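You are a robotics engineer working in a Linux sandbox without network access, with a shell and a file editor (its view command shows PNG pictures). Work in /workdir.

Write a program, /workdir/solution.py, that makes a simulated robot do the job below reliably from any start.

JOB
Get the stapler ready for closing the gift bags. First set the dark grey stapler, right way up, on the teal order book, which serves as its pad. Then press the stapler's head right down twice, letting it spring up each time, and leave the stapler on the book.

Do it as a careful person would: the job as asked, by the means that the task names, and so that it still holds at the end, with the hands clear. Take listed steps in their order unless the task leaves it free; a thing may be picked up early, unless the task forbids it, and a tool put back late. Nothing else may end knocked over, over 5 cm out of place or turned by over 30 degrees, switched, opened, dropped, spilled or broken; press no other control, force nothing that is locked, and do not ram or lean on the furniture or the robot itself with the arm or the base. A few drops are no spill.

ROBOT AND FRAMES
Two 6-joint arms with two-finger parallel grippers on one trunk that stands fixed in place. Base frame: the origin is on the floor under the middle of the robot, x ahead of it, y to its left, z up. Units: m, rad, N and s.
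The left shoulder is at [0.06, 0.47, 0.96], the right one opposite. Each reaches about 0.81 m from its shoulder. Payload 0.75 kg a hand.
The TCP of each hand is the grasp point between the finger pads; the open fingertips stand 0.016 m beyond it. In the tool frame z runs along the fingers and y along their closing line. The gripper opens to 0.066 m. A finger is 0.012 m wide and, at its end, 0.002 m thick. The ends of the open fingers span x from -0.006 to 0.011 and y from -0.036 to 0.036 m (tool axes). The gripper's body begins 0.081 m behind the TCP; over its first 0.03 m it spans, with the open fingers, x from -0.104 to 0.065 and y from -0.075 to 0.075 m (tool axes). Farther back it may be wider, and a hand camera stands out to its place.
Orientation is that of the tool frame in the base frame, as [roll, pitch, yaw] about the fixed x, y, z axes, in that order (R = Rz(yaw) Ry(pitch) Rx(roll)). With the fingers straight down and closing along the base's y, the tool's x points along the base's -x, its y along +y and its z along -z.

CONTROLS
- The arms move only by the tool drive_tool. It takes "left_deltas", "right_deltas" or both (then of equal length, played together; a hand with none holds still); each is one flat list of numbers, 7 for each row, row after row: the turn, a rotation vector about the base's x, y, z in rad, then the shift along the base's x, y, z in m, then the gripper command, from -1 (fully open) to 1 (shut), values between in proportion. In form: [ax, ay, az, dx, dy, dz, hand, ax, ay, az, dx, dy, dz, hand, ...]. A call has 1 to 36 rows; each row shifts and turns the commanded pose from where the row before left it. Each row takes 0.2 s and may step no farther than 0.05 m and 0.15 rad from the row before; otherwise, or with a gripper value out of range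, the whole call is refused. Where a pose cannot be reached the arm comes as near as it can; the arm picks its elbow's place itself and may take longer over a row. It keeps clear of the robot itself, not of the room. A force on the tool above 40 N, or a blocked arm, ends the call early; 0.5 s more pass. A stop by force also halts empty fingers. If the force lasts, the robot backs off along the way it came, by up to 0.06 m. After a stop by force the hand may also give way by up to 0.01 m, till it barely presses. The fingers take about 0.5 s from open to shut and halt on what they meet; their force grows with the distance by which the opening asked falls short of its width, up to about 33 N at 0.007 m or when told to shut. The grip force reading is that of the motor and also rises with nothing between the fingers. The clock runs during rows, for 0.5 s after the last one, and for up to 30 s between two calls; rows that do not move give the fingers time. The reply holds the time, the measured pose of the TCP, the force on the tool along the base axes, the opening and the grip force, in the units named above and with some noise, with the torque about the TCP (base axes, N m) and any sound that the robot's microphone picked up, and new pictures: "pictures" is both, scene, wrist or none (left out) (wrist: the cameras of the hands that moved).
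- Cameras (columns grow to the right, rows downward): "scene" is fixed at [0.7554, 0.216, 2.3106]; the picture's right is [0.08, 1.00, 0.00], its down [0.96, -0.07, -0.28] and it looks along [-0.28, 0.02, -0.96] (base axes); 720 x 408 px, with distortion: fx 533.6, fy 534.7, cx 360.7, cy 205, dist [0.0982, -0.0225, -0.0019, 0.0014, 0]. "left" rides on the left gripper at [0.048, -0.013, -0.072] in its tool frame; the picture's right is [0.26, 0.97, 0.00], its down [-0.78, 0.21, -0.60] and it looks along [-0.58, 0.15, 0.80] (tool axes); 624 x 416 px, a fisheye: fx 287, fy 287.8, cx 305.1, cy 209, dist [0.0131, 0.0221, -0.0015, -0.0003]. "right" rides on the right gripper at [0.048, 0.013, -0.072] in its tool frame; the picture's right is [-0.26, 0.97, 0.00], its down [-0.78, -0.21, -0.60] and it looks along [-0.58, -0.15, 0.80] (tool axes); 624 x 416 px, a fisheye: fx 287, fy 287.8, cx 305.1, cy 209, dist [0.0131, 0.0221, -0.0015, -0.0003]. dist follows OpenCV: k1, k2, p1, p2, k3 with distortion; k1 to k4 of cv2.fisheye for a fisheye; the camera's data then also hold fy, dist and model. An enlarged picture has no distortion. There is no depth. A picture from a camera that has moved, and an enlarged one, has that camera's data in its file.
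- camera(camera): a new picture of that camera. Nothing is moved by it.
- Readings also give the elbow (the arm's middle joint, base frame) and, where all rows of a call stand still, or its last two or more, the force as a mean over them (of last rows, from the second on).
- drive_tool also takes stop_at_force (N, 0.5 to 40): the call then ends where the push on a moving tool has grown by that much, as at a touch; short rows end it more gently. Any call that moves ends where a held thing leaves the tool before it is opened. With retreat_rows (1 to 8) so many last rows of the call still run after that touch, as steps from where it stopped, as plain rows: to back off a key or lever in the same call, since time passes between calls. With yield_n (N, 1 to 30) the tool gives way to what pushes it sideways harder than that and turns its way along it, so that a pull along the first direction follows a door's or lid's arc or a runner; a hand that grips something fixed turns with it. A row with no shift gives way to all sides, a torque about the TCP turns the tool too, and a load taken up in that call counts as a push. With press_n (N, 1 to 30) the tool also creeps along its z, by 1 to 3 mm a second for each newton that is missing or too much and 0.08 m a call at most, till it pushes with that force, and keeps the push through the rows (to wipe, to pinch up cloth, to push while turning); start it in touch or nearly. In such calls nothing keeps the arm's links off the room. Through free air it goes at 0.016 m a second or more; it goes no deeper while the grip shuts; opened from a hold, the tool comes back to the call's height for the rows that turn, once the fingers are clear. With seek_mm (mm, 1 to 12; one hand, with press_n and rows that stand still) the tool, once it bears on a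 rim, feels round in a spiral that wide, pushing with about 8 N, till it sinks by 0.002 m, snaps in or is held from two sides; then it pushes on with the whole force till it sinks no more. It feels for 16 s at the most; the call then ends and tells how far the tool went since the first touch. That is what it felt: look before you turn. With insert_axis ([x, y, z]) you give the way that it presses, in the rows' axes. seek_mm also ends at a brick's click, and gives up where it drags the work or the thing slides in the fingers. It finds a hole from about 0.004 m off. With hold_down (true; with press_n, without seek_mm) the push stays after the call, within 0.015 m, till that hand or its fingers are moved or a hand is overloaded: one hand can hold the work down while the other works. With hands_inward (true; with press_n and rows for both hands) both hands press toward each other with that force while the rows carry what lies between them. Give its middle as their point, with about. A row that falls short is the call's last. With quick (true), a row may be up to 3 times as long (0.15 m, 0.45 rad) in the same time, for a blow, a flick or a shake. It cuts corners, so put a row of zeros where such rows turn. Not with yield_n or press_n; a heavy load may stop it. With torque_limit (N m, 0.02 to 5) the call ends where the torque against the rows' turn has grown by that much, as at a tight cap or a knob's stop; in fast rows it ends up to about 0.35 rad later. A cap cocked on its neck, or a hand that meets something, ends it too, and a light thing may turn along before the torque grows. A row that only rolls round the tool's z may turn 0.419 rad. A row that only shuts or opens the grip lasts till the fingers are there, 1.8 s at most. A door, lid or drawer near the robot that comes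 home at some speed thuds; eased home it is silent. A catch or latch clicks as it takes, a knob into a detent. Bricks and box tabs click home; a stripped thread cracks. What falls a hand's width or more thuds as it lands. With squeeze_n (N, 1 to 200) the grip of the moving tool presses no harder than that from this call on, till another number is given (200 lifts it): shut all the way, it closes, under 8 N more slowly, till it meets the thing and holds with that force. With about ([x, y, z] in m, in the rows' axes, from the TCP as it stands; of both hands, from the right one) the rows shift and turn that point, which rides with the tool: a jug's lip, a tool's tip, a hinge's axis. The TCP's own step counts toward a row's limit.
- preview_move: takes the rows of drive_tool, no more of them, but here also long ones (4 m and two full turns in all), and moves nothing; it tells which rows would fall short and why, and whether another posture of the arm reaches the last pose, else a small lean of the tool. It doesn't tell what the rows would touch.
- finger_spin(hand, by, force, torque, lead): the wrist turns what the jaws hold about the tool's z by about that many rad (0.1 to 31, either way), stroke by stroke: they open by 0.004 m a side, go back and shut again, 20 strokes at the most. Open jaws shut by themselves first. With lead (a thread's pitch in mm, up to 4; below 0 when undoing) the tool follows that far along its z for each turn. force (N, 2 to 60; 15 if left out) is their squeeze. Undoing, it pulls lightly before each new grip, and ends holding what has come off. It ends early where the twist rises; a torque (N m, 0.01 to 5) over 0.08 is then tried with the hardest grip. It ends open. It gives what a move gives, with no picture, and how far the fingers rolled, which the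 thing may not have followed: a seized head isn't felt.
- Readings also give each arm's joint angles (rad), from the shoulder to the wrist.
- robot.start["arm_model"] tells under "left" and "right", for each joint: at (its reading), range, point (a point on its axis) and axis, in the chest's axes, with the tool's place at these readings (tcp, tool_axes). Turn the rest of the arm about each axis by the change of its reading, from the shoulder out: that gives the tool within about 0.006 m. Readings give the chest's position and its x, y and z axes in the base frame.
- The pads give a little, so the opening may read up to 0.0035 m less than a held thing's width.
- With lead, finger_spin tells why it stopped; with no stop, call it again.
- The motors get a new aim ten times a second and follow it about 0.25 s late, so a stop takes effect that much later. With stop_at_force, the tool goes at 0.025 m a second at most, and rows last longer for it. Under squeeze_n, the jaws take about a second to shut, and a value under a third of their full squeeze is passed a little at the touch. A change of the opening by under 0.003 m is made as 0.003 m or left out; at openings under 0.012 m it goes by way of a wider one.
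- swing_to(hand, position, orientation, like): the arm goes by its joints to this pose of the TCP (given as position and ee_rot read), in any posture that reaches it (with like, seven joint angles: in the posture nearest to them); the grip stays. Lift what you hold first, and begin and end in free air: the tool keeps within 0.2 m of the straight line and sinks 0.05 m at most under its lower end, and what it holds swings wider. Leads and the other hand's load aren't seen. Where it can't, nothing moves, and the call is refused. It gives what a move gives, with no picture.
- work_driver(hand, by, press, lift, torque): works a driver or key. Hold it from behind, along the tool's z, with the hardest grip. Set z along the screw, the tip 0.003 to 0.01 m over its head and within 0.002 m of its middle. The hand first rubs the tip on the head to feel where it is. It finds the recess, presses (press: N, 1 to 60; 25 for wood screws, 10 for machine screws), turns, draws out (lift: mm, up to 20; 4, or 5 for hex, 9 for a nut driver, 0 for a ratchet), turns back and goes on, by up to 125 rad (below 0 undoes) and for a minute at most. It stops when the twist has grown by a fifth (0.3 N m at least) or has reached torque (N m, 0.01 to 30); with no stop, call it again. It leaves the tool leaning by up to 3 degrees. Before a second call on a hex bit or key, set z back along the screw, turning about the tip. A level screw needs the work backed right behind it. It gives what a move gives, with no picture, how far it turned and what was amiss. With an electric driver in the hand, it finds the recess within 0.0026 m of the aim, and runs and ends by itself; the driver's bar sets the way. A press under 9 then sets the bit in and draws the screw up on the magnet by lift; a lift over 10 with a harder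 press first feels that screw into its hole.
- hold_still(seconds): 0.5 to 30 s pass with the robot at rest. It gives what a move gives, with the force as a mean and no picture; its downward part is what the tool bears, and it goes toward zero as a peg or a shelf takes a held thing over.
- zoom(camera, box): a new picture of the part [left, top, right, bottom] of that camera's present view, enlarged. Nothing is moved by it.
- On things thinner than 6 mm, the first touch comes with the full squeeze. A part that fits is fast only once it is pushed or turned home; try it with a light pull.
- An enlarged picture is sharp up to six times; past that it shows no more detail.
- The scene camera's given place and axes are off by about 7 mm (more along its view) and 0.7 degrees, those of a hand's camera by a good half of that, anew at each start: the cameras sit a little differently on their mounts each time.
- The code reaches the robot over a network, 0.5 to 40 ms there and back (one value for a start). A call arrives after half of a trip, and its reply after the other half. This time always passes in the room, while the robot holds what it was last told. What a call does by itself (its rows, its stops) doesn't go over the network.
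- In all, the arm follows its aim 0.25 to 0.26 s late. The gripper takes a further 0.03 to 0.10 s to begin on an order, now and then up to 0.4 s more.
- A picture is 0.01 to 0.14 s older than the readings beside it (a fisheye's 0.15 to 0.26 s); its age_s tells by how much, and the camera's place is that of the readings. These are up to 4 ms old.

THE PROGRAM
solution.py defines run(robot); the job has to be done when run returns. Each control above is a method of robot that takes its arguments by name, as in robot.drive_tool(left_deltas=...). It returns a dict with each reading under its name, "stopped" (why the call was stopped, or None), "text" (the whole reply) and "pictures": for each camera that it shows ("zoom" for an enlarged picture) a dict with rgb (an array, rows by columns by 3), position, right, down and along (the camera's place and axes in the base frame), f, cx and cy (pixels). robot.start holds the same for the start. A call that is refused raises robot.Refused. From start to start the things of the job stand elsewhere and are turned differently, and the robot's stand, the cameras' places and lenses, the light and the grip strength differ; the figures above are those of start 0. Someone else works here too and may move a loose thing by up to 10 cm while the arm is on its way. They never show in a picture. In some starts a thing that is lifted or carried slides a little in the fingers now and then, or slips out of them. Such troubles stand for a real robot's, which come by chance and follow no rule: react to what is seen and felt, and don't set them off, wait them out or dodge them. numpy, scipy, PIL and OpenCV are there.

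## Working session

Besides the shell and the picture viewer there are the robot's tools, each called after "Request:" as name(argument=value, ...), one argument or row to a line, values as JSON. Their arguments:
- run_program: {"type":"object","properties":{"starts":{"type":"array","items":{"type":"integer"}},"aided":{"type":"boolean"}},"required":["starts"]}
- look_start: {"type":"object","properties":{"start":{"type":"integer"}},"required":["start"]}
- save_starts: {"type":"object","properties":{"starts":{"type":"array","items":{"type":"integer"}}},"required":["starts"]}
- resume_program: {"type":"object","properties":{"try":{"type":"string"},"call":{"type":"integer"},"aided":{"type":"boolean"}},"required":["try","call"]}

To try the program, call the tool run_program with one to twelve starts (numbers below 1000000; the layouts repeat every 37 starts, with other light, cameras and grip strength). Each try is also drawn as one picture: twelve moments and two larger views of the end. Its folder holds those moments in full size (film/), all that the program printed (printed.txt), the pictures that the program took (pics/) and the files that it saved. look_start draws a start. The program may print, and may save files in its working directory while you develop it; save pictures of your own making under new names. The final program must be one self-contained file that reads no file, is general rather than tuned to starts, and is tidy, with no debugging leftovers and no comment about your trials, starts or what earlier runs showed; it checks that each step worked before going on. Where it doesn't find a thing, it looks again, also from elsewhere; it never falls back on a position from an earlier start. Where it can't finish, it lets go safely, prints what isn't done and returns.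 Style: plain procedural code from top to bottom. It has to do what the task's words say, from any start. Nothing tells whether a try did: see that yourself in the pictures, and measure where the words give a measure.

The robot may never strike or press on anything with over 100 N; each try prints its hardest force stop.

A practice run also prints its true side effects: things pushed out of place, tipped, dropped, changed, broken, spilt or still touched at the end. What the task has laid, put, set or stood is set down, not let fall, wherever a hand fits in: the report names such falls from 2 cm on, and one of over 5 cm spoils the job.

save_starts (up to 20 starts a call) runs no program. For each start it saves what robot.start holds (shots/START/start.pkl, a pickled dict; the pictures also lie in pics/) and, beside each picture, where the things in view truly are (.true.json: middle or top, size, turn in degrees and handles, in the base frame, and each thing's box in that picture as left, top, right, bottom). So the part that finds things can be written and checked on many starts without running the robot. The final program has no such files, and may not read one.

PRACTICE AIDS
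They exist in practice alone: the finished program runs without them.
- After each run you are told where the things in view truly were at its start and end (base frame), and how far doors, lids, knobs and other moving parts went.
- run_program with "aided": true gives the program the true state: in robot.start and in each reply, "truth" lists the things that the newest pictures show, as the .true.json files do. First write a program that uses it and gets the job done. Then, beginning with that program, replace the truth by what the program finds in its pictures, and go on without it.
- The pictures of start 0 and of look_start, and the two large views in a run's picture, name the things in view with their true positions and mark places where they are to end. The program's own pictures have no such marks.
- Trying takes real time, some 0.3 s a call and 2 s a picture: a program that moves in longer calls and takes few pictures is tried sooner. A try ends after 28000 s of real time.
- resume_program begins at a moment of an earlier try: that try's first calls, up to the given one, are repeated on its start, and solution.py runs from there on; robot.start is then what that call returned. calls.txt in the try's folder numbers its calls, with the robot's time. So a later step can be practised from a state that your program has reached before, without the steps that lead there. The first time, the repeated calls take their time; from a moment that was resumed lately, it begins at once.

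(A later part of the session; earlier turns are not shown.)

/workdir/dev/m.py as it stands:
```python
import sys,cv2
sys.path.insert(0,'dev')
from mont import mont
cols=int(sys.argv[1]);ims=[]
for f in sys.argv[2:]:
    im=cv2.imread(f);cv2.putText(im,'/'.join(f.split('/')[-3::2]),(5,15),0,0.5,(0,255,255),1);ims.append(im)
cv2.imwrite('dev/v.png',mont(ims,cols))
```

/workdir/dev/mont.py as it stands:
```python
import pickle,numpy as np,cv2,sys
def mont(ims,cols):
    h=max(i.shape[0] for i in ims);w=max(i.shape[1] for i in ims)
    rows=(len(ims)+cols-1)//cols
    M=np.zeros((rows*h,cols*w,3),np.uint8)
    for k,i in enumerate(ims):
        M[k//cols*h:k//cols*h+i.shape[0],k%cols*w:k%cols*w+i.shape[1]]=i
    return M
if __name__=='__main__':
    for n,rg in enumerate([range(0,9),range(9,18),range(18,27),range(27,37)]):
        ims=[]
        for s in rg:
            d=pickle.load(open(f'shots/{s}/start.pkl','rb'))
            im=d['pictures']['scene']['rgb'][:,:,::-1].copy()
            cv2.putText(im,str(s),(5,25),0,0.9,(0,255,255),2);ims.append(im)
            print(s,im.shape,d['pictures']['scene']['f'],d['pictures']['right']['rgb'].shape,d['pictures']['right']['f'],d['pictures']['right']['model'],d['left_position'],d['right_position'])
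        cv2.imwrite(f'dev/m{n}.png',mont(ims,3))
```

View /workdir/dev/v.png

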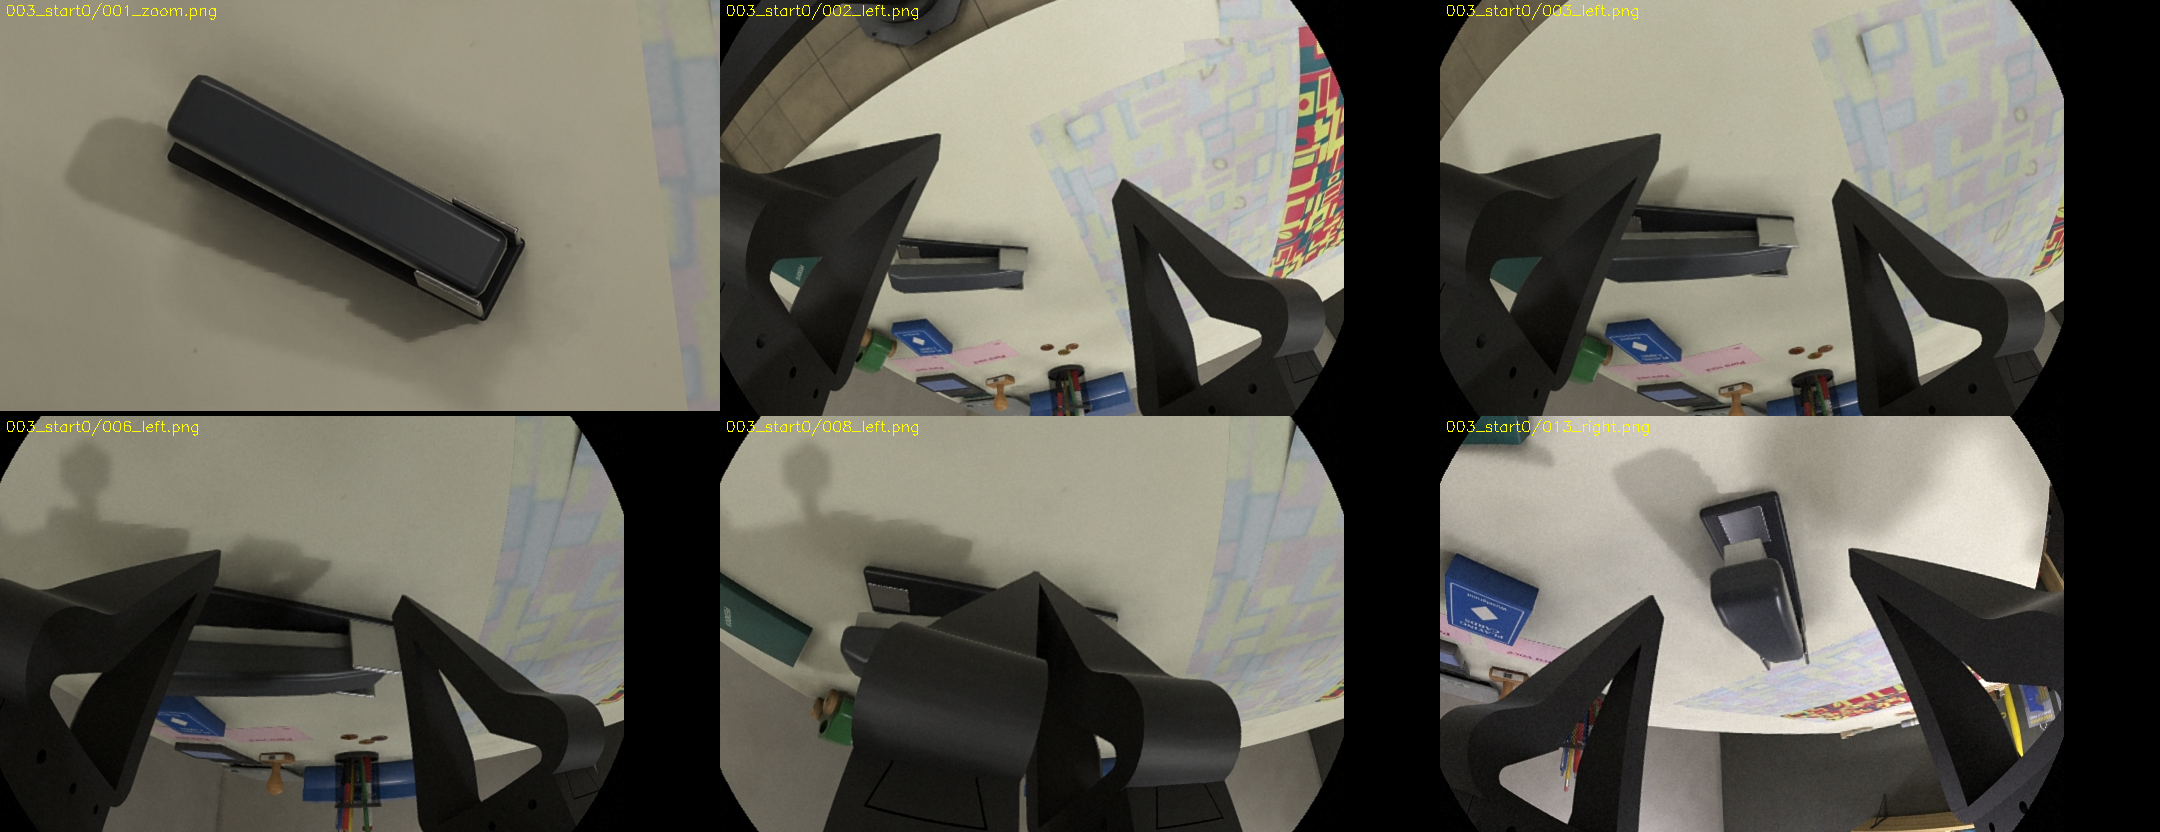

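View /workdir/runs/003_start0/pics/007_zoom.png

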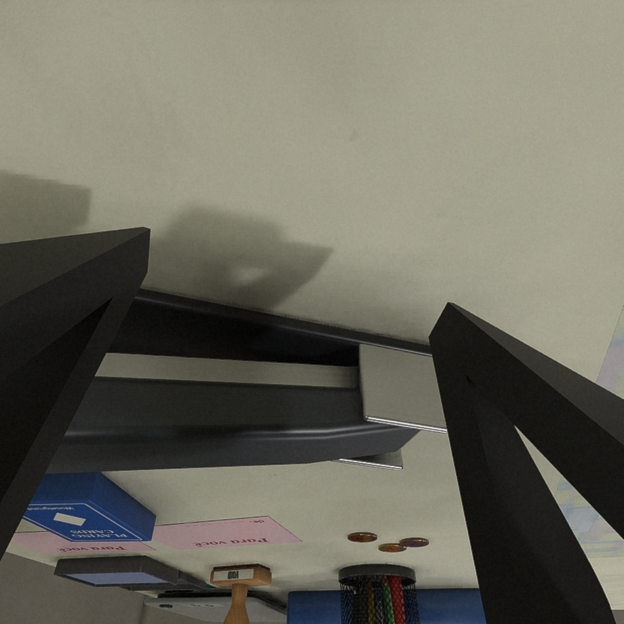

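```bash
cd /workdir; cat > solution.py <<'E'
import numpy as np, cv2, pickle, itertools
from scipy.spatial.transform import Rotation as Rot
SH={'left':np.array([.06,.47,.96]),'right':np.array([.06,-.47,.96])}
def pose(r,h): return np.array(r[h+'_position']), Rot.from_euler('xyz',r[h+'_ee_rot']).as_matrix()
def toolR(heading,lean,roll=0):
    return Rot.from_euler('ZXY',[heading,roll,-lean]).as_matrix()@np.diag([-1.,1,-1])
def stretch(h,p,R): return np.linalg.norm(p-0.2*R[:,2]-SH[h])
def wrap(a): return (a+np.pi)%(2*np.pi)-np.pi
def radial(h,p): return np.arctan2(p[1]-SH[h][1],p[0]-SH[h][0])
def dirv(a): return np.array([np.cos(a),np.sin(a),0])
def run(robot):
    r=robot.start
    log=[]
    def truth():
        T={t['name']:t for t in r['truth']}
        return T
    def keep(tag,x):
        log.append((tag,x))
        pickle.dump(log,open('log.pkl','wb'))
    def call(h,rows,pic='none',**k):
        nonlocal r
        r=robot.drive_tool(**{h+'_deltas':[float(x) for row in rows for x in row]},pictures=pic,**k)
    def go(h,p,R,g=-1,pic='none',extra=1,v=0.035,tag='',**k):
        p0,R0=pose(r,h)
        d=np.array(p)-p0; w=Rot.from_matrix(R@R0.T).as_rotvec()
        n=int(max(1,np.ceil(np.linalg.norm(d)/v),np.ceil(np.linalg.norm(w)/0.12)))
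        call(h,[[*(w/n),*(d/n),g]]*n+[[0,0,0,0,0,0,g]]*extra,pic,**k)
        p1,R1=pose(r,h)
        print(tag,h,np.round(p,3),'err',np.round(1000*(p1-p),1),np.round(np.degrees(Rot.from_matrix(R1@R.T).as_rotvec()),1),'F',r[h+'_contact_force'],r[h+'_grip_width'],r['stopped'],r['time'],'str %.3f'%stretch(h,p1,R1))
        if pic!='none': keep(tag,r)
    def zoom_at(p,half,tag):
        c=robot.start['pictures']['scene']; d=np.array(p)-c['position']; z=d@c['along']
        u=c['cx']+c['f']*(d@c['right'])/z; v=c['cy']+c['f']*(d@c['down'])/z; k=c['f']*half/z
        keep(tag,robot.zoom(camera='scene',box=[int(max(0,u-k)),int(max(0,v-k)),int(min(720,u+k)),int(min(408,v+k))]))
    T=truth(); st=T['dark grey stapler']; bk=T['teal order book']
    S=np.array([*st['centre'][:2],0.92]); sa=np.radians(st['yaw']-90)
    B=np.array([*bk['centre'][:2],0.929]); ba=np.radians(bk['yaw']-90)
    park=lambda h:np.array([0.27,0.5 if h=='left' else -0.5,1.13])
    go('left',park('left'),toolR(0,0),tag='park'); go('right',park('right'),toolR(0,0),tag='park',pic='scene')
    zoom_at(S+[0,0,.02],0.11,'zs'); zoom_at(B,0.13,'zb')
    best=None
    for h in SH:
        for side in (0,np.pi):
            hd=sa+side
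            if abs(wrap(hd-radial(h,S)))>1.75: continue
            for lean,off in itertools.product(np.radians([0,10,20,30,35]),[0,.015,.03]):
                for side2 in (0,np.pi):
                  for dy in (-.25,0,.25):
                    hd2=ba+side2+dy
                    if abs(wrap(hd2-radial(h,B)))>1.75: continue
                    s1=stretch(h,S-off*dirv(hd)+[0,0,.06],toolR(hd,lean)); s2=stretch(h,B-off*dirv(hd2)+[0,0,.06],toolR(hd2,lean))
                    c=max(0,s1-.56)*30+max(0,s2-.56)*30+lean*.5+off*10+abs(dy)
                    if best is None or c<best[0]: best=(c,h,hd,lean,off,hd2,side,s1,s2)
    print(best)
    c,h,hd,lean,off,hd2,side,s1,s2=best
    R=toolR(hd,lean); G=S-off*dirv(hd)+[0,0,0.032]
    go(h,G-0.11*R[:,2]+[0,0,.02]-0.03*dirv(radial(h,G)),R,tag='hover',pic='both')
    go(h,G-0.05*R[:,2]+[0,0,.01],R,tag='pre')
    go(h,G-0.05*R[:,2]+[0,0,.01],R,tag='pre',pic='both')
    go(h,G,R,tag='grasp',v=0.015)
    go(h,G,R,tag='grasp',pic='wrist')
    call(h,[[0,0,0,0,0,0,1]]*5,'both'); keep('shut',r); print(r['text'])
    go(h,G+[0,0,.035],R,g=1,tag='lift',pic='both',v=0.015); print(truth()['dark grey stapler'])
    R2=toolR(hd2,lean); P=B-off*dirv(hd2)+[0,0,0.032]
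    go(h,P+[0,0,.025],R2,g=1,tag='carry',v=0.025)
    go(h,P+[0,0,.025],R2,g=1,tag='carry',pic='both'); print(truth()['dark grey stapler'])
    go(h,P+[0,0,-.01],R2,g=1,tag='down',pic='both',v=0.005,stop_at_force=5,extra=0); print(truth()['dark grey stapler'],truth()['stapler head'])
    call(h,[[0,0,0,0,0,0,-1]]*5,'wrist'); keep('open',r)
    go(h,P-0.06*R2[:,2]+[0,0,.02],R2,tag='back',pic='both')
    st=truth()['dark grey stapler']; print(st)
    S=np.array([*st['centre'][:2],0.929]); sa=np.radians(st['yaw']-90)
    K=S+0.055*dirv(sa)+[0,0,0.052]
    hd=radial(h,K)
    for lean in np.radians([0,10,20,30,40]):
        R=toolR(hd,lean)
        if stretch(h,K+[0,0,.03]-0.016*R[:,2],R)<0.56: break
    print('press lean',np.degrees(lean))
    K=K-0.016*R[:,2]
    go(h,K+[0,0,.05]-0.03*dirv(hd),R,tag='phover',pic='wrist')
    go(h,K+[0,0,.015],R,g=1,tag='ppre',extra=4)
    go(h,K+[0,0,.015],R,g=1,tag='ppre',pic='wrist')
    for i in range(14):
        call(h,[[0,0,0,0,0,-.0025,1]]*2,'wrist'); keep('press',r)
        T=truth()
        print(i,np.round(1000*(pose(r,h)[0]-K),1),r[h+'_contact_force'],r['stopped'],T.get('stapler head',{}).get('now'),T.get('dark grey stapler',{}).get('centre'),[l for l in r['text'].split('\n') if 'sound' in l or 'hear' in l])
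        if r['stopped']: print(r['text']); break
    go(h,K+[0,0,.04],R,g=1,tag='up',pic='wrist',v=0.015)
    go(h,park(h),toolR(0,0),tag='park',pic='scene')
    zoom_at(B,0.13,'zend')
E
```

```text
(no output)
```

Request:
run_program(
  starts=[34],
  aided=true,
)

```text
start 34: the program ran to its end; ended at 47 s after 36 calls; force stops 0; side effects: none; picture: runs/004_start34/film.png
truly, at the start (base frame, m): dark grey stapler middle [0.352, 0.162, 0.937], turned -59.0 degrees; teal order book middle [0.384, 0.004, 0.924], turned 70.0 degrees; stapler head middle [0.349, 0.16, 0.952], turned to -0.0 degrees (shut 0.0, open 8.0); toy car middle [0.58, -0.12, 0.951], turned -70.0 degrees; pack of cards middle [0.59, 0.0, 0.929], turned -98.0 degrees
truly, at the end (base frame, m): dark grey stapler middle [0.442, 0.008, 0.946], turned -134.0 degrees; teal order book middle [0.38, -0.007, 0.924], turned 64.0 degrees; stapler head middle [0.439, 0.011, 0.961], turned to -0.0 degrees (shut 0.0, open 8.0); wrapping paper sheet middle [0.575, 0.612, 0.921], its own corners [[0.325, 0.914, 0.92], [0.346, 0.294, 0.92], [0.825, 0.31, 0.92], [0.805, 0.93, 0.921]], 100% lying open; wrapping paper sheet middle [0.585, 0.644, 0.921], its own corners [[0.333, 0.945, 0.92], [0.357, 0.326, 0.925], [0.836, 0.344, 0.92], [0.813, 0.963, 0.921]], 100% lying open; wrapping paper sheet middle [0.556, 0.713, 0.92], its own corners [[0.354, 0.999, 0.92], [0.283, 0.494, 0.923], [0.758, 0.427, 0.92], [0.829, 0.932, 0.92]], 100% lying open; folded wrapping sheet middle [0.573, 0.76, 0.923], its own corners [[0.332, 0.788, 0.922], [0.33, 0.843, 0.921], [0.81, 0.857, 0.922], [0.812, 0.801, 0.922]], 47% lying open; wrapping paper sheet middle [0.609, 0.708,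 0.92], its own corners [[0.422, 1.046, 0.923], [0.322, 0.449, 0.92], [0.796, 0.37, 0.92], [0.895, 0.967, 0.92]], 100% lying open
truly, parts that move: stapler head turns from 0 (shut) to 8 (open) degrees: -0 at the start, -0 to 6.3 on the way, -0 at the end
1.003]}
down left [0.384 0.004 0.951] err [-0.9 -0.1 41. ] [-0.   0.  -0.1] F [-12.3, 21.7, -10.9] 0.0245 stopped in row 2 (left hand): the force on the tool changed by as much as was asked; the commanded pose now lies on the row's line, as far along as the tool got 21.2 str 0.558
{'name': 'dark grey stapler', 'centre': [0.443, -0.02, 0.961], 'size': [0.038, 0.15, 0.035], 'yaw': -108.0, 'tilt': 19, 'foot_top_z': [0.92, 1.003]} {'name': 'stapler head', 'centre': [0.444, -0.021, 0.977], 'moves': 'turns', 'axis': [-0.31, -0.95, -0.03], 'pivot': [0.498, -0.037, 0.944], 'now': -0.0, 'shut_open': [0.0, 8.0]}
back left [0.365 0.011 1.037] err [  2.5  -2.4 -20.2] [ 1.8  0.9 -0.1] F [-0.9, 2.4, -8.8] 0.0656 None 24.1 str 0.564
{'name': 'dark grey stapler', 'centre': [0.439, -0.019, 0.946], 'size': [0.038, 0.15, 0.035], 'yaw': -107.0, 'tilt': 0, 'foot_top_z': [0.929, 0.964]}
press lean 29.999999999999996
phover left [0.365 0.028 1.045] err [ 0.1 -1.7  8.2] [-1.1  1.7 -0.6] F [11.6, -18.0, 6.7] 0.0656 None 26.1 str 0.513
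ppre left [0.382 0.004 1.01 ] err [-1.9  6.4 12. ] [-0.7 -0.3  0.2] F [-9.9, 15.3, -3.4] 0.0 None 27.8 str 0.514
ppre left [0.382 0.004 1.01 ] err [-0.2  1.4 -0.3] [-0.2 -0.2  0.2] F [-9.5, 14.7, -2.8] 0.0 None 28.7 str 0.515
0 [ 0.3 -1.  15.3] [2.5, -3.1, 6.6] None -0.0 [0.439, -0.019, 0.946] []
1 [ 0.5 -1.6 12. ] [4.1, -3.2, 7.4] None -0.0 [0.439, -0.019, 0.946] []
2 [ 0.1 -1.3  6.3] [3.1, -2.7, 6.6] None -0.0 [0.439, -0.019, 0.946] []
3 [-0.5 -0.2  0. ] [3.5, -4.3, 5.7] None -0.0 [0.439, -0.019, 0.946] []
4 [ 0.2 -1.9 -0.5] [4.3, -5.2, 10.9] None -0.0 [0.44, -0.02, 0.946] []
5 [ 0.2 -2.5 -2.2] [3.8, -5.2, 11.8] None 0.8 [0.44, -0.021, 0.946] []
6 [ 0.3 -2.9 -3.9] [4.5, -6.1, 14.8] None 1.5 [0.441, -0.022, 0.946] []
7 [ 0.8 -3.8 -4.3] [2.3, -4.5, 14.9] None 1.6 [0.441, -0.022, 0.946] []
8 [ 1.5 -4.9 -5.1] [2.1, -3.1, 17.1] None 2.0 [0.442, -0.023, 0.946] []
9 [ 1.5 -5.6 -6.9] [1.3, -2.8, 18.8] None 2.7 [0.443, -0.024, 0.946] []
10 [  0.9  -5.5 -10.6] [4.8, -6.8, 21.4] None 4.4 [0.443, -0.024, 0.946] []
11 [  1.3  -6.3 -12.8] [4.1, -6.1, 23.6] None 5.3 [0.444, -0.025, 0.946] []
12 [  1.8  -7.  -13.1] [2.2, -4.9, 23.5] None 5.6 [0.445, -0.026, 0.946] []
13 [  2.1  -7.3 -15.1] [3.2, -3.6, 25.4] None 6.3 [0.445, -0.026, 0.946] []
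up left [0.382 0.004 1.035] err [ -3.9   7.1 -40.3] [4.  2.2 0.2] F [-11.0, 15.7, -5.2] 0.0 None 43.6 str 0.519
park left [0.27 0.5  1.13] err [ 1.9 -1.2  2.3] [-0.6  0.1 -0. ] F [-3.7, -1.3, -10.2] 0.0656 None 47.3 str 0.430
```

```bash
cd /workdir; grep -v -E "^(left_|right_|chest|[0-9]+ \[)" runs/004_start34/printed.txt | cut -c1-260 | head -24; ls runs/004_start34/pics | grep png | tr '\n' ' '
```

```text
park left [0.27 0.5  1.13] err [ 1.8 -2.4 -1. ] [-0.5  0.8  0. ] F [-1.3, -0.3, -9.7] 0.066 None 2.6 str 0.428
park right [ 0.27 -0.5   1.13] err [-0.1  1.5 -1.7] [ 0.6  0.9 -0.2] F [3.3, 1.3, -5.4] 0.066 None 6.2 str 0.427
(np.float64(0.17453292519943295), 'left', np.float64(0.5410520681182422), np.float64(0.3490658503988659), 0, np.float64(-0.3490658503988659), 3.141592653589793, np.float64(0.46422576464355836), np.float64(0.5571500151593981))
hover left [0.299 0.164 1.075] err [-3.8  5.   1. ] [ 0.9 -0.5 -0.2] F [-5.2, 13.8, -9.5] 0.066 None 9.0 str 0.487
pre left [0.337 0.153 1.009] err [-0.7 -0.9  2.1] [-0.1 -0.2 -0.1] F [1.3, -2.9, 6.5] 0.066 None 10.4 str 0.478
pre left [0.337 0.153 1.009] err [-0.3  0.1 -0.1] [ 0.1 -0.1 -0.1] F [0.5, -4.9, 5.4] 0.066 None 11.3 str 0.477
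grasp left [0.352 0.162 0.952] err [ 1.  -0.8 -0.8] [ 0.   0.  -0.3] F [-0.1, -3.3, 5.2] 0.066 None 12.8 str 0.453
grasp left [0.352 0.162 0.952] err [ 1.3 -0.1 -1.6] [-0.2  0.   0.3] F [0.8, -4.6, 3.5] 0.066 None 13.8 str 0.452
time: 15.5
left joints allow a turn about the tool's z of: [4.712, -1.396]
lift left [0.352 0.162 0.987] err [ -1.1   2.3 -17.2] [2.  1.5 0.6] F [-0.6, 2.7, -11.0] 0.0245 None 16.9 str 0.466
{'name': 'dark grey stapler', 'centre': [0.406, 0.203, 0.948], 'size': [0.038, 0.15, 0.035], 'yaw': -55.0, 'tilt': 8, 'foot_top_z': [0.92, 0.976]}
carry left [0.384 0.004 0.986] err [ 0.2 -1.4  7.7] [-1.6  1.3 -0.3] F [-13.2, 21.2, -9.6] 0.0245 None 19.2 str 0.558
carry left [0.384 0.004 0.986] err [ 0.4 -1.5  6.7] [-0.7 -0.2 -0.2] F [2.1, -2.5, 4.6] 0.0245 None 20.1 str 0.558
{'name': 'dark grey stapler', 'centre': [0.444, -0.022, 0.962], 'size': [0.038, 0.15, 0.035], 'yaw': -108.0, 'tilt': 19, 'foot_top_z': [0.92, 1.003]}
down left [0.384 0.004 0.951] err [-0.9 -0.1 41. ] [-0.   0.  -0.1] F [-12.3, 21.7, -10.9] 0.0245 stopped in row 2 (left hand): the force on the tool changed by as much as was asked; the commanded pose now lies on the row's line, as far along as the tool got 2
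{'name': 'dark grey stapler', 'centre': [0.443, -0.02, 0.961], 'size': [0.038, 0.15, 0.035], 'yaw': -108.0, 'tilt': 19, 'foot_top_z': [0.92, 1.003]} {'name': 'stapler head', 'centre': [0.444, -0.021, 0.977], 'moves': 'turns', 'axis': [-0.31, -0.95, -0.03], 'pi
back left [0.365 0.011 1.037] err [  2.5  -2.4 -20.2] [ 1.8  0.9 -0.1] F [-0.9, 2.4, -8.8] 0.0656 None 24.1 str 0.564
{'name': 'dark grey stapler', 'centre': [0.439, -0.019, 0.946], 'size': [0.038, 0.15, 0.035], 'yaw': -107.0, 'tilt': 0, 'foot_top_z': [0.929, 0.964]}
press lean 29.999999999999996
phover left [0.365 0.028 1.045] err [ 0.1 -1.7  8.2] [-1.1  1.7 -0.6] F [11.6, -18.0, 6.7] 0.0656 None 26.1 str 0.513
ppre left [0.382 0.004 1.01 ] err [-1.9  6.4 12. ] [-0.7 -0.3  0.2] F [-9.9, 15.3, -3.4] 0.0 None 27.8 str 0.514
ppre left [0.382 0.004 1.01 ] err [-0.2  1.4 -0.3] [-0.2 -0.2  0.2] F [-9.5, 14.7, -2.8] 0.0 None 28.7 str 0.515
up left [0.382 0.004 1.035] err [ -3.9   7.1 -40.3] [4.  2.2 0.2] F [-11.0, 15.7, -5.2] 0.0 None 43.6 str 0.519
000_left.png 000_right.png 000_scene.png 002_scene.png 003_zoom.png 004_zoom.png 005_left.png 005_scene.png 007_left.png 007_scene.png 009_left.png 010_left.png 010_scene.png 011_left.png 011_scene.png 013_left.png 013_scene.png 014_left.png 014_scene.png 015_left.png 016_left.png 016_scene.png 017_left.png 019_left.png 020_left.png 022_left.png 023_left.png 024_left.png 025_left.png 026_left.png 027_left.png 029_left.png 030_left.png 031_left.png 032_left.png 033_left.png 034_left.png 036_left.png 037_left.png 038_scene.png 039_zoom.png 
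```

View /workdir/runs/004_start34/film.png

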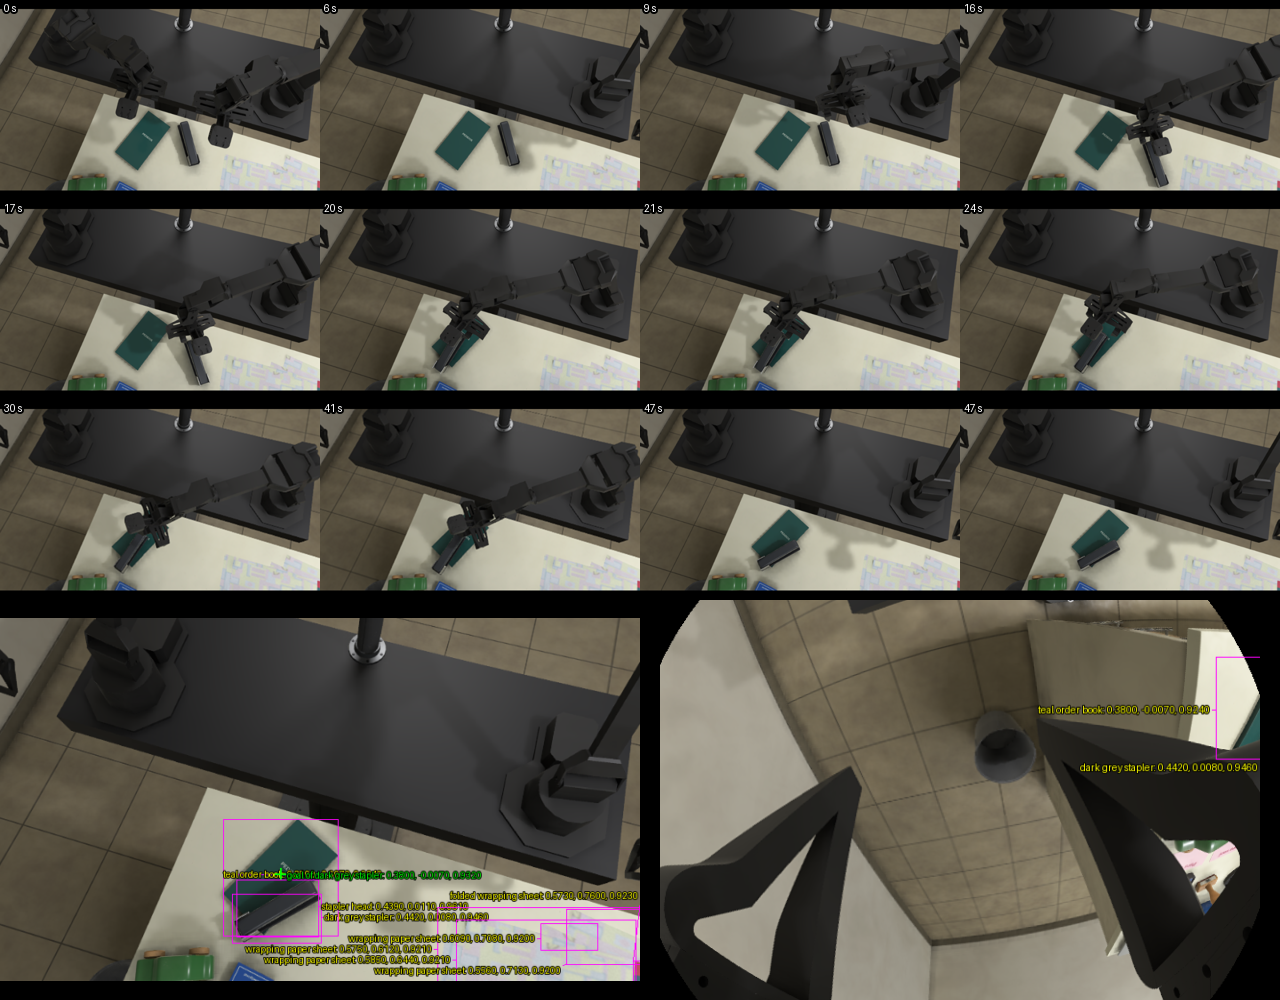

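```bash
cd /workdir; P=runs/004_start34/pics; python3 dev/m.py 3 $P/005_left.png $P/007_left.png $P/009_left.png $P/010_left.png $P/013_left.png $P/034_left.png; python3 -c "
import pickle
for t,r in pickle.load(open('runs/004_start34/log.pkl','rb'))[:9]:
    print(t,r.get('time'),[(x['centre'],x['yaw'],x['tilt']) for x in r['truth'] if x['name']=='dark grey stapler'])
"
```

```text
park 6.2 [([0.352, 0.162, 0.937], -59.0, 0)]
zs None [([0.352, 0.162, 0.937], -59.0, 0)]
zb None [([0.352, 0.162, 0.937], -59.0, 0)]
hover 9.0 [([0.352, 0.162, 0.937], -59.0, 0)]
pre 11.3 [([0.352, 0.162, 0.937], -59.0, 0)]
grasp 13.8 [([0.408, 0.205, 0.937], -58.0, 0)]
shut 15.5 [([0.411, 0.202, 0.937], -55.0, 0)]
lift 16.9 [([0.406, 0.203, 0.948], -55.0, 8)]
carry 20.1 [([0.444, -0.022, 0.962], -108.0, 19)]
```

View /workdir/dev/v.png

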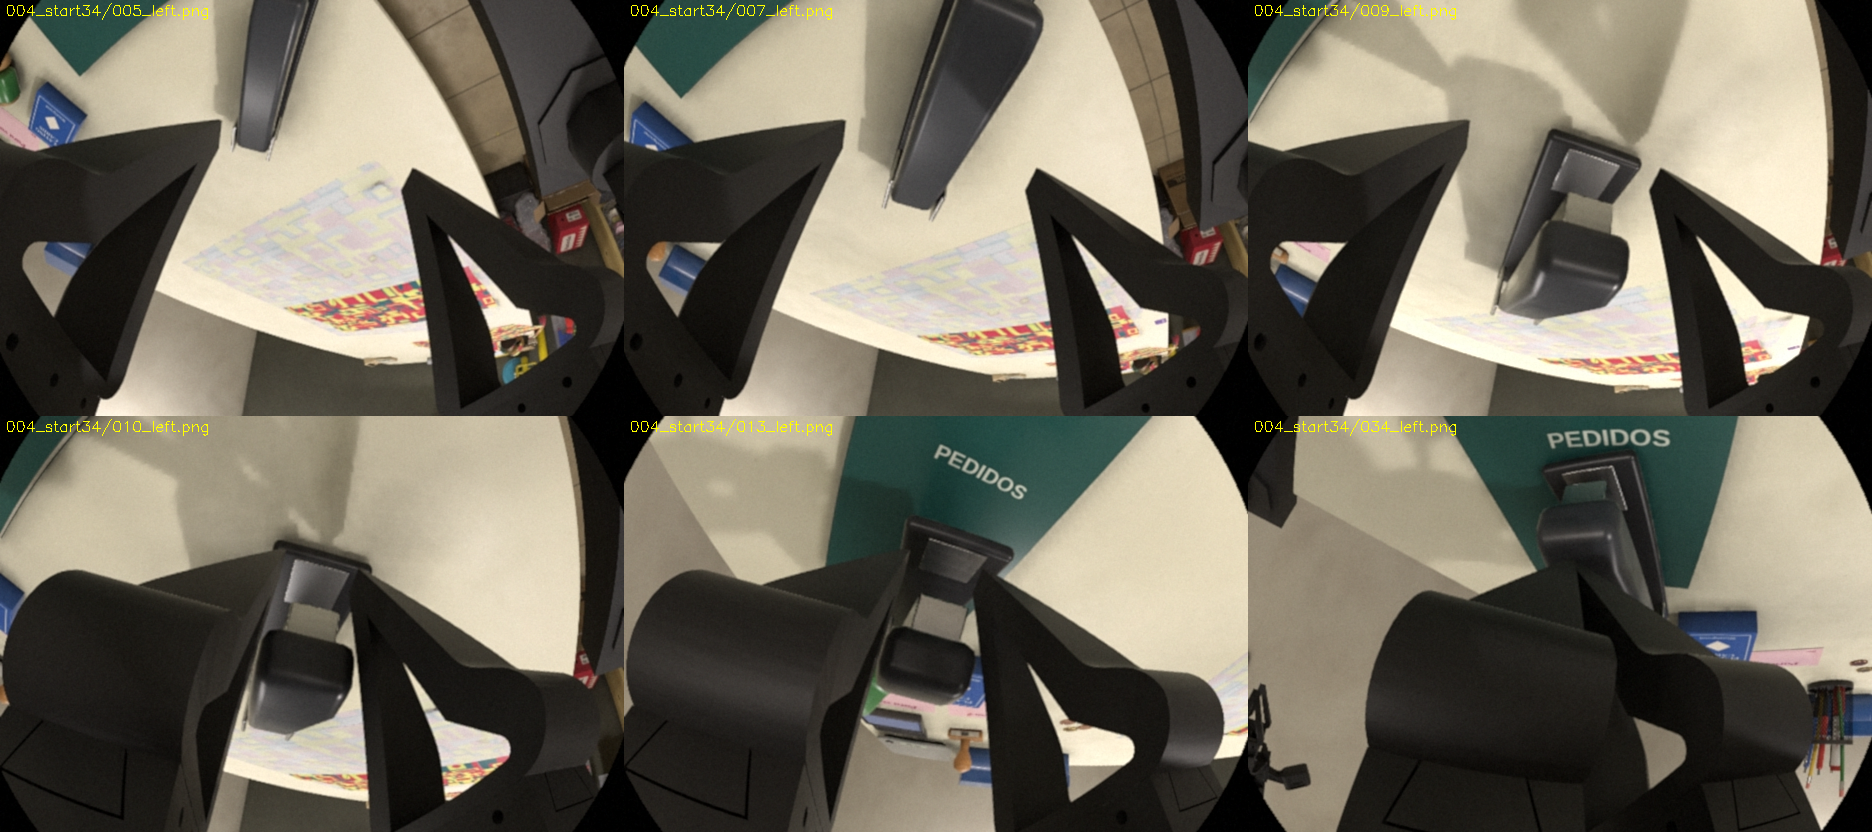

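```bash
cd /workdir; cp solution.py dev/aided1.py; cat runs/004_start34/calls.txt | head -9; cat > solution.py <<'E'
import numpy as np
def run(robot):
    d=np.array([0.352,0.162,0.952])-robot.start['left_position']
    for i in range(8):
        r=robot.drive_tool(left_deltas=[0,0,0,*map(float,d/8),-1],pictures='wrist')
        print(r['time'],r['left_position'],r['left_contact_force'],[(x['centre'],x['yaw'],x['tilt']) for x in r['truth'] if x['name']=='dark grey stapler'])
E
```

```text
1 2.6 s drive_tool
2 6.2 s drive_tool
3 6.2 s zoom
4 6.3 s zoom
5 9.0 s drive_tool
6 10.4 s drive_tool
7 11.3 s drive_tool
8 12.8 s drive_tool
9 13.8 s drive_tool
```

Request:
resume_program(
  try="004_start34",
  call=7,
  aided=true,
)

```text
start 34: the program ran to its end; ended at 17 s after 8 calls; force stops 0; side effects: none; picture: runs/005_start34/film.png
truly, at the start (base frame, m): dark grey stapler middle [0.352, 0.162, 0.937], turned -59.0 degrees; teal order book middle [0.384, 0.004, 0.924], turned 70.0 degrees; stapler head middle [0.349, 0.16, 0.952], turned to -0.0 degrees (shut 0.0, open 8.0); toy car middle [0.58, -0.12, 0.951], turned -70.0 degrees; pack of cards middle [0.59, 0.0, 0.929], turned -98.0 degrees
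truly, at the end (base frame, m): dark grey stapler middle [0.408, 0.205, 0.937], turned -58.0 degrees; teal order book middle [0.384, 0.004, 0.924], turned 70.0 degrees; stapler head middle [0.404, 0.203, 0.952], turned to -0.0 degrees (shut 0.0, open 8.0); pack of cards middle [0.59, 0.0, 0.929], turned -98.0 degrees; toy car middle [0.58, -0.12, 0.951], turned -70.0 degrees; gift card middle [0.7, 0.05, 0.92], turned -86.0 degrees; top counter unit drawer middle [0.549, 0.05, 0.658], slid to 0.0 (shut 0.0, open 0.455); gift card middle [0.7, -0.095, 0.92], turned -93.0 degrees
truly, parts that move: stapler head turns from 0 (shut) to 8 (open) degrees: -0 at the start, -0 to -0 on the way, -0 at the end; top counter unit drawer slides from 0 (shut) to 455 (open) mm: 0 at the start, 0 to 0 on the way, 0 at the end
12.0 [0.3395, 0.154, 1.0031] [1.4, -3.6, 7.4] [([0.373, 0.178, 0.937], -59.0, 0)]
12.8 [0.3407, 0.1538, 0.9955] [0.6, -3.4, 7.6] [([0.408, 0.205, 0.937], -58.0, 0)]
13.5 [0.3436, 0.1554, 0.9886] [2.0, -3.0, 6.6] [([0.408, 0.205, 0.937], -58.0, 0)]
14.2 [0.3454, 0.1558, 0.9816] [0.6, -3.7, 6.9] [([0.408, 0.205, 0.937], -58.0, 0)]
15.0 [0.3468, 0.1579, 0.9745] [0.8, -3.6, 6.7] [([0.408, 0.205, 0.937], -58.0, 0)]
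15.7 [0.349, 0.1585, 0.9677] [0.5, -3.1, 6.6] [([0.408, 0.205, 0.937], -58.0, 0)]
16.4 [0.3509, 0.1594, 0.9602] [1.1, -2.4, 6.0] [([0.408, 0.205, 0.937], -58.0, 0)]
17.1 [0.352, 0.1607, 0.9536] [1.2, -3.3, 6.1] [([0.408, 0.205, 0.937], -58.0, 0)]
```

```bash
cd /workdir; cat > solution.py <<'E'
import numpy as np, pickle
from scipy.spatial.transform import Rotation as Rot
SH={'left':np.array([.06,.47,.96]),'right':np.array([.06,-.47,.96])}
D=np.diag([-1.,1,-1])
def toolR(q): return Rot.from_euler('ZXY',[q[3],q[5],-q[4]]).as_matrix()@D
def read(r,h):
    a=Rot.from_matrix(Rot.from_euler('xyz',r[h+'_ee_rot']).as_matrix()@D).as_euler('ZXY')
    return np.array([*r[h+'_position'],a[0],-a[2],a[1]])
def radial(h,p): return np.arctan2(p[1]-SH[h][1],p[0]-SH[h][0])
def dirv(a): return np.array([np.cos(a),np.sin(a),0])
def wrap(a): return (a+np.pi)%(2*np.pi)-np.pi
def run(robot):
    cmd={h:read(robot.start,h) for h in SH}; log=[]
    def keep(t,r): log.append((t,r)); pickle.dump(log,open('log.pkl','wb'))
    def go(h,q,g=-1,pic='none',tag='',extra=1):
        q=np.array(q,float); q0=cmd[h]
        n=int(max(1,np.ceil(np.linalg.norm(q[:3]-q0[:3])/.035),np.ceil(np.abs(q[3:]-q0[3:]).sum()/.12)))
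        P=[q0+(q-q0)*i/n for i in range(n+1)]+[q]*extra
        rows=[[*Rot.from_matrix(toolR(b)@toolR(a).T).as_rotvec(),*(b-a)[:3],g] for a,b in zip(P,P[1:])]
        r=robot.drive_tool(**{h+'_deltas':[float(x) for w in rows for x in w]},pictures=pic); cmd[h]=q
        e=read(r,h)-q
        print(tag,h,np.round(1000*e[:3],1),np.round(np.degrees(e[3:]),1),r['stopped'])
        if pic!='none': keep(tag,r)
    def zoom_at(p,half,tag):
        c=robot.start['pictures']['scene']; d=np.array(p)-c['position']; z=d@c['along']
        u=c['cx']+c['f']*(d@c['right'])/z; v=c['cy']+c['f']*(d@c['down'])/z; k=c['f']*half/z
        keep(tag,robot.zoom(camera='scene',box=[int(max(0,u-k)),int(max(0,v-k)),int(min(720,u+k)),int(min(408,v+k))]))
    T={t['name']:t for t in robot.start['truth']}; st=T['dark grey stapler']; bk=T['teal order book']
    S=np.array([*st['centre'][:2],0.92]); sa=np.radians(st['yaw']-90)
    B=np.array([*bk['centre'][:2],0.929]); ba=np.radians(bk['yaw']-90)
    park=lambda h:[0.27,0.5 if h=='left' else -0.5,1.13,0,0,0]
    go('left',park('left')); go('right',park('right'),tag='scene',pic='scene')
    zoom_at(S+[0,0,.02],0.11,'zs'); zoom_at(B,0.13,'zb')
    h='left'; a=radial(h,S)
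    go(h,[*(S-0.11*dirv(a)+[0,0,.08]),a,0.2,0],pic='wrist',tag='rad',extra=2)
    hd=a+wrap(2*(sa-a))/2
    go(h,[*(S-0.06*dirv(hd)-0.04*dirv(a)+[0,0,.10]),hd,0.3,0],pic='wrist',tag='ax',extra=2)
    go(h,park(h))
    h='right'; a=radial(h,B)
    go(h,[*(B-0.09*dirv(a)+[0,0,.09]),a,0.2,0],pic='wrist',tag='book',extra=2)
    go(h,cmd[h],g=1,pic='wrist',tag='shut',extra=5)
    go(h,cmd[h],g=0.15,pic='wrist',tag='half',extra=5)
E
```

```text
(no output)
```

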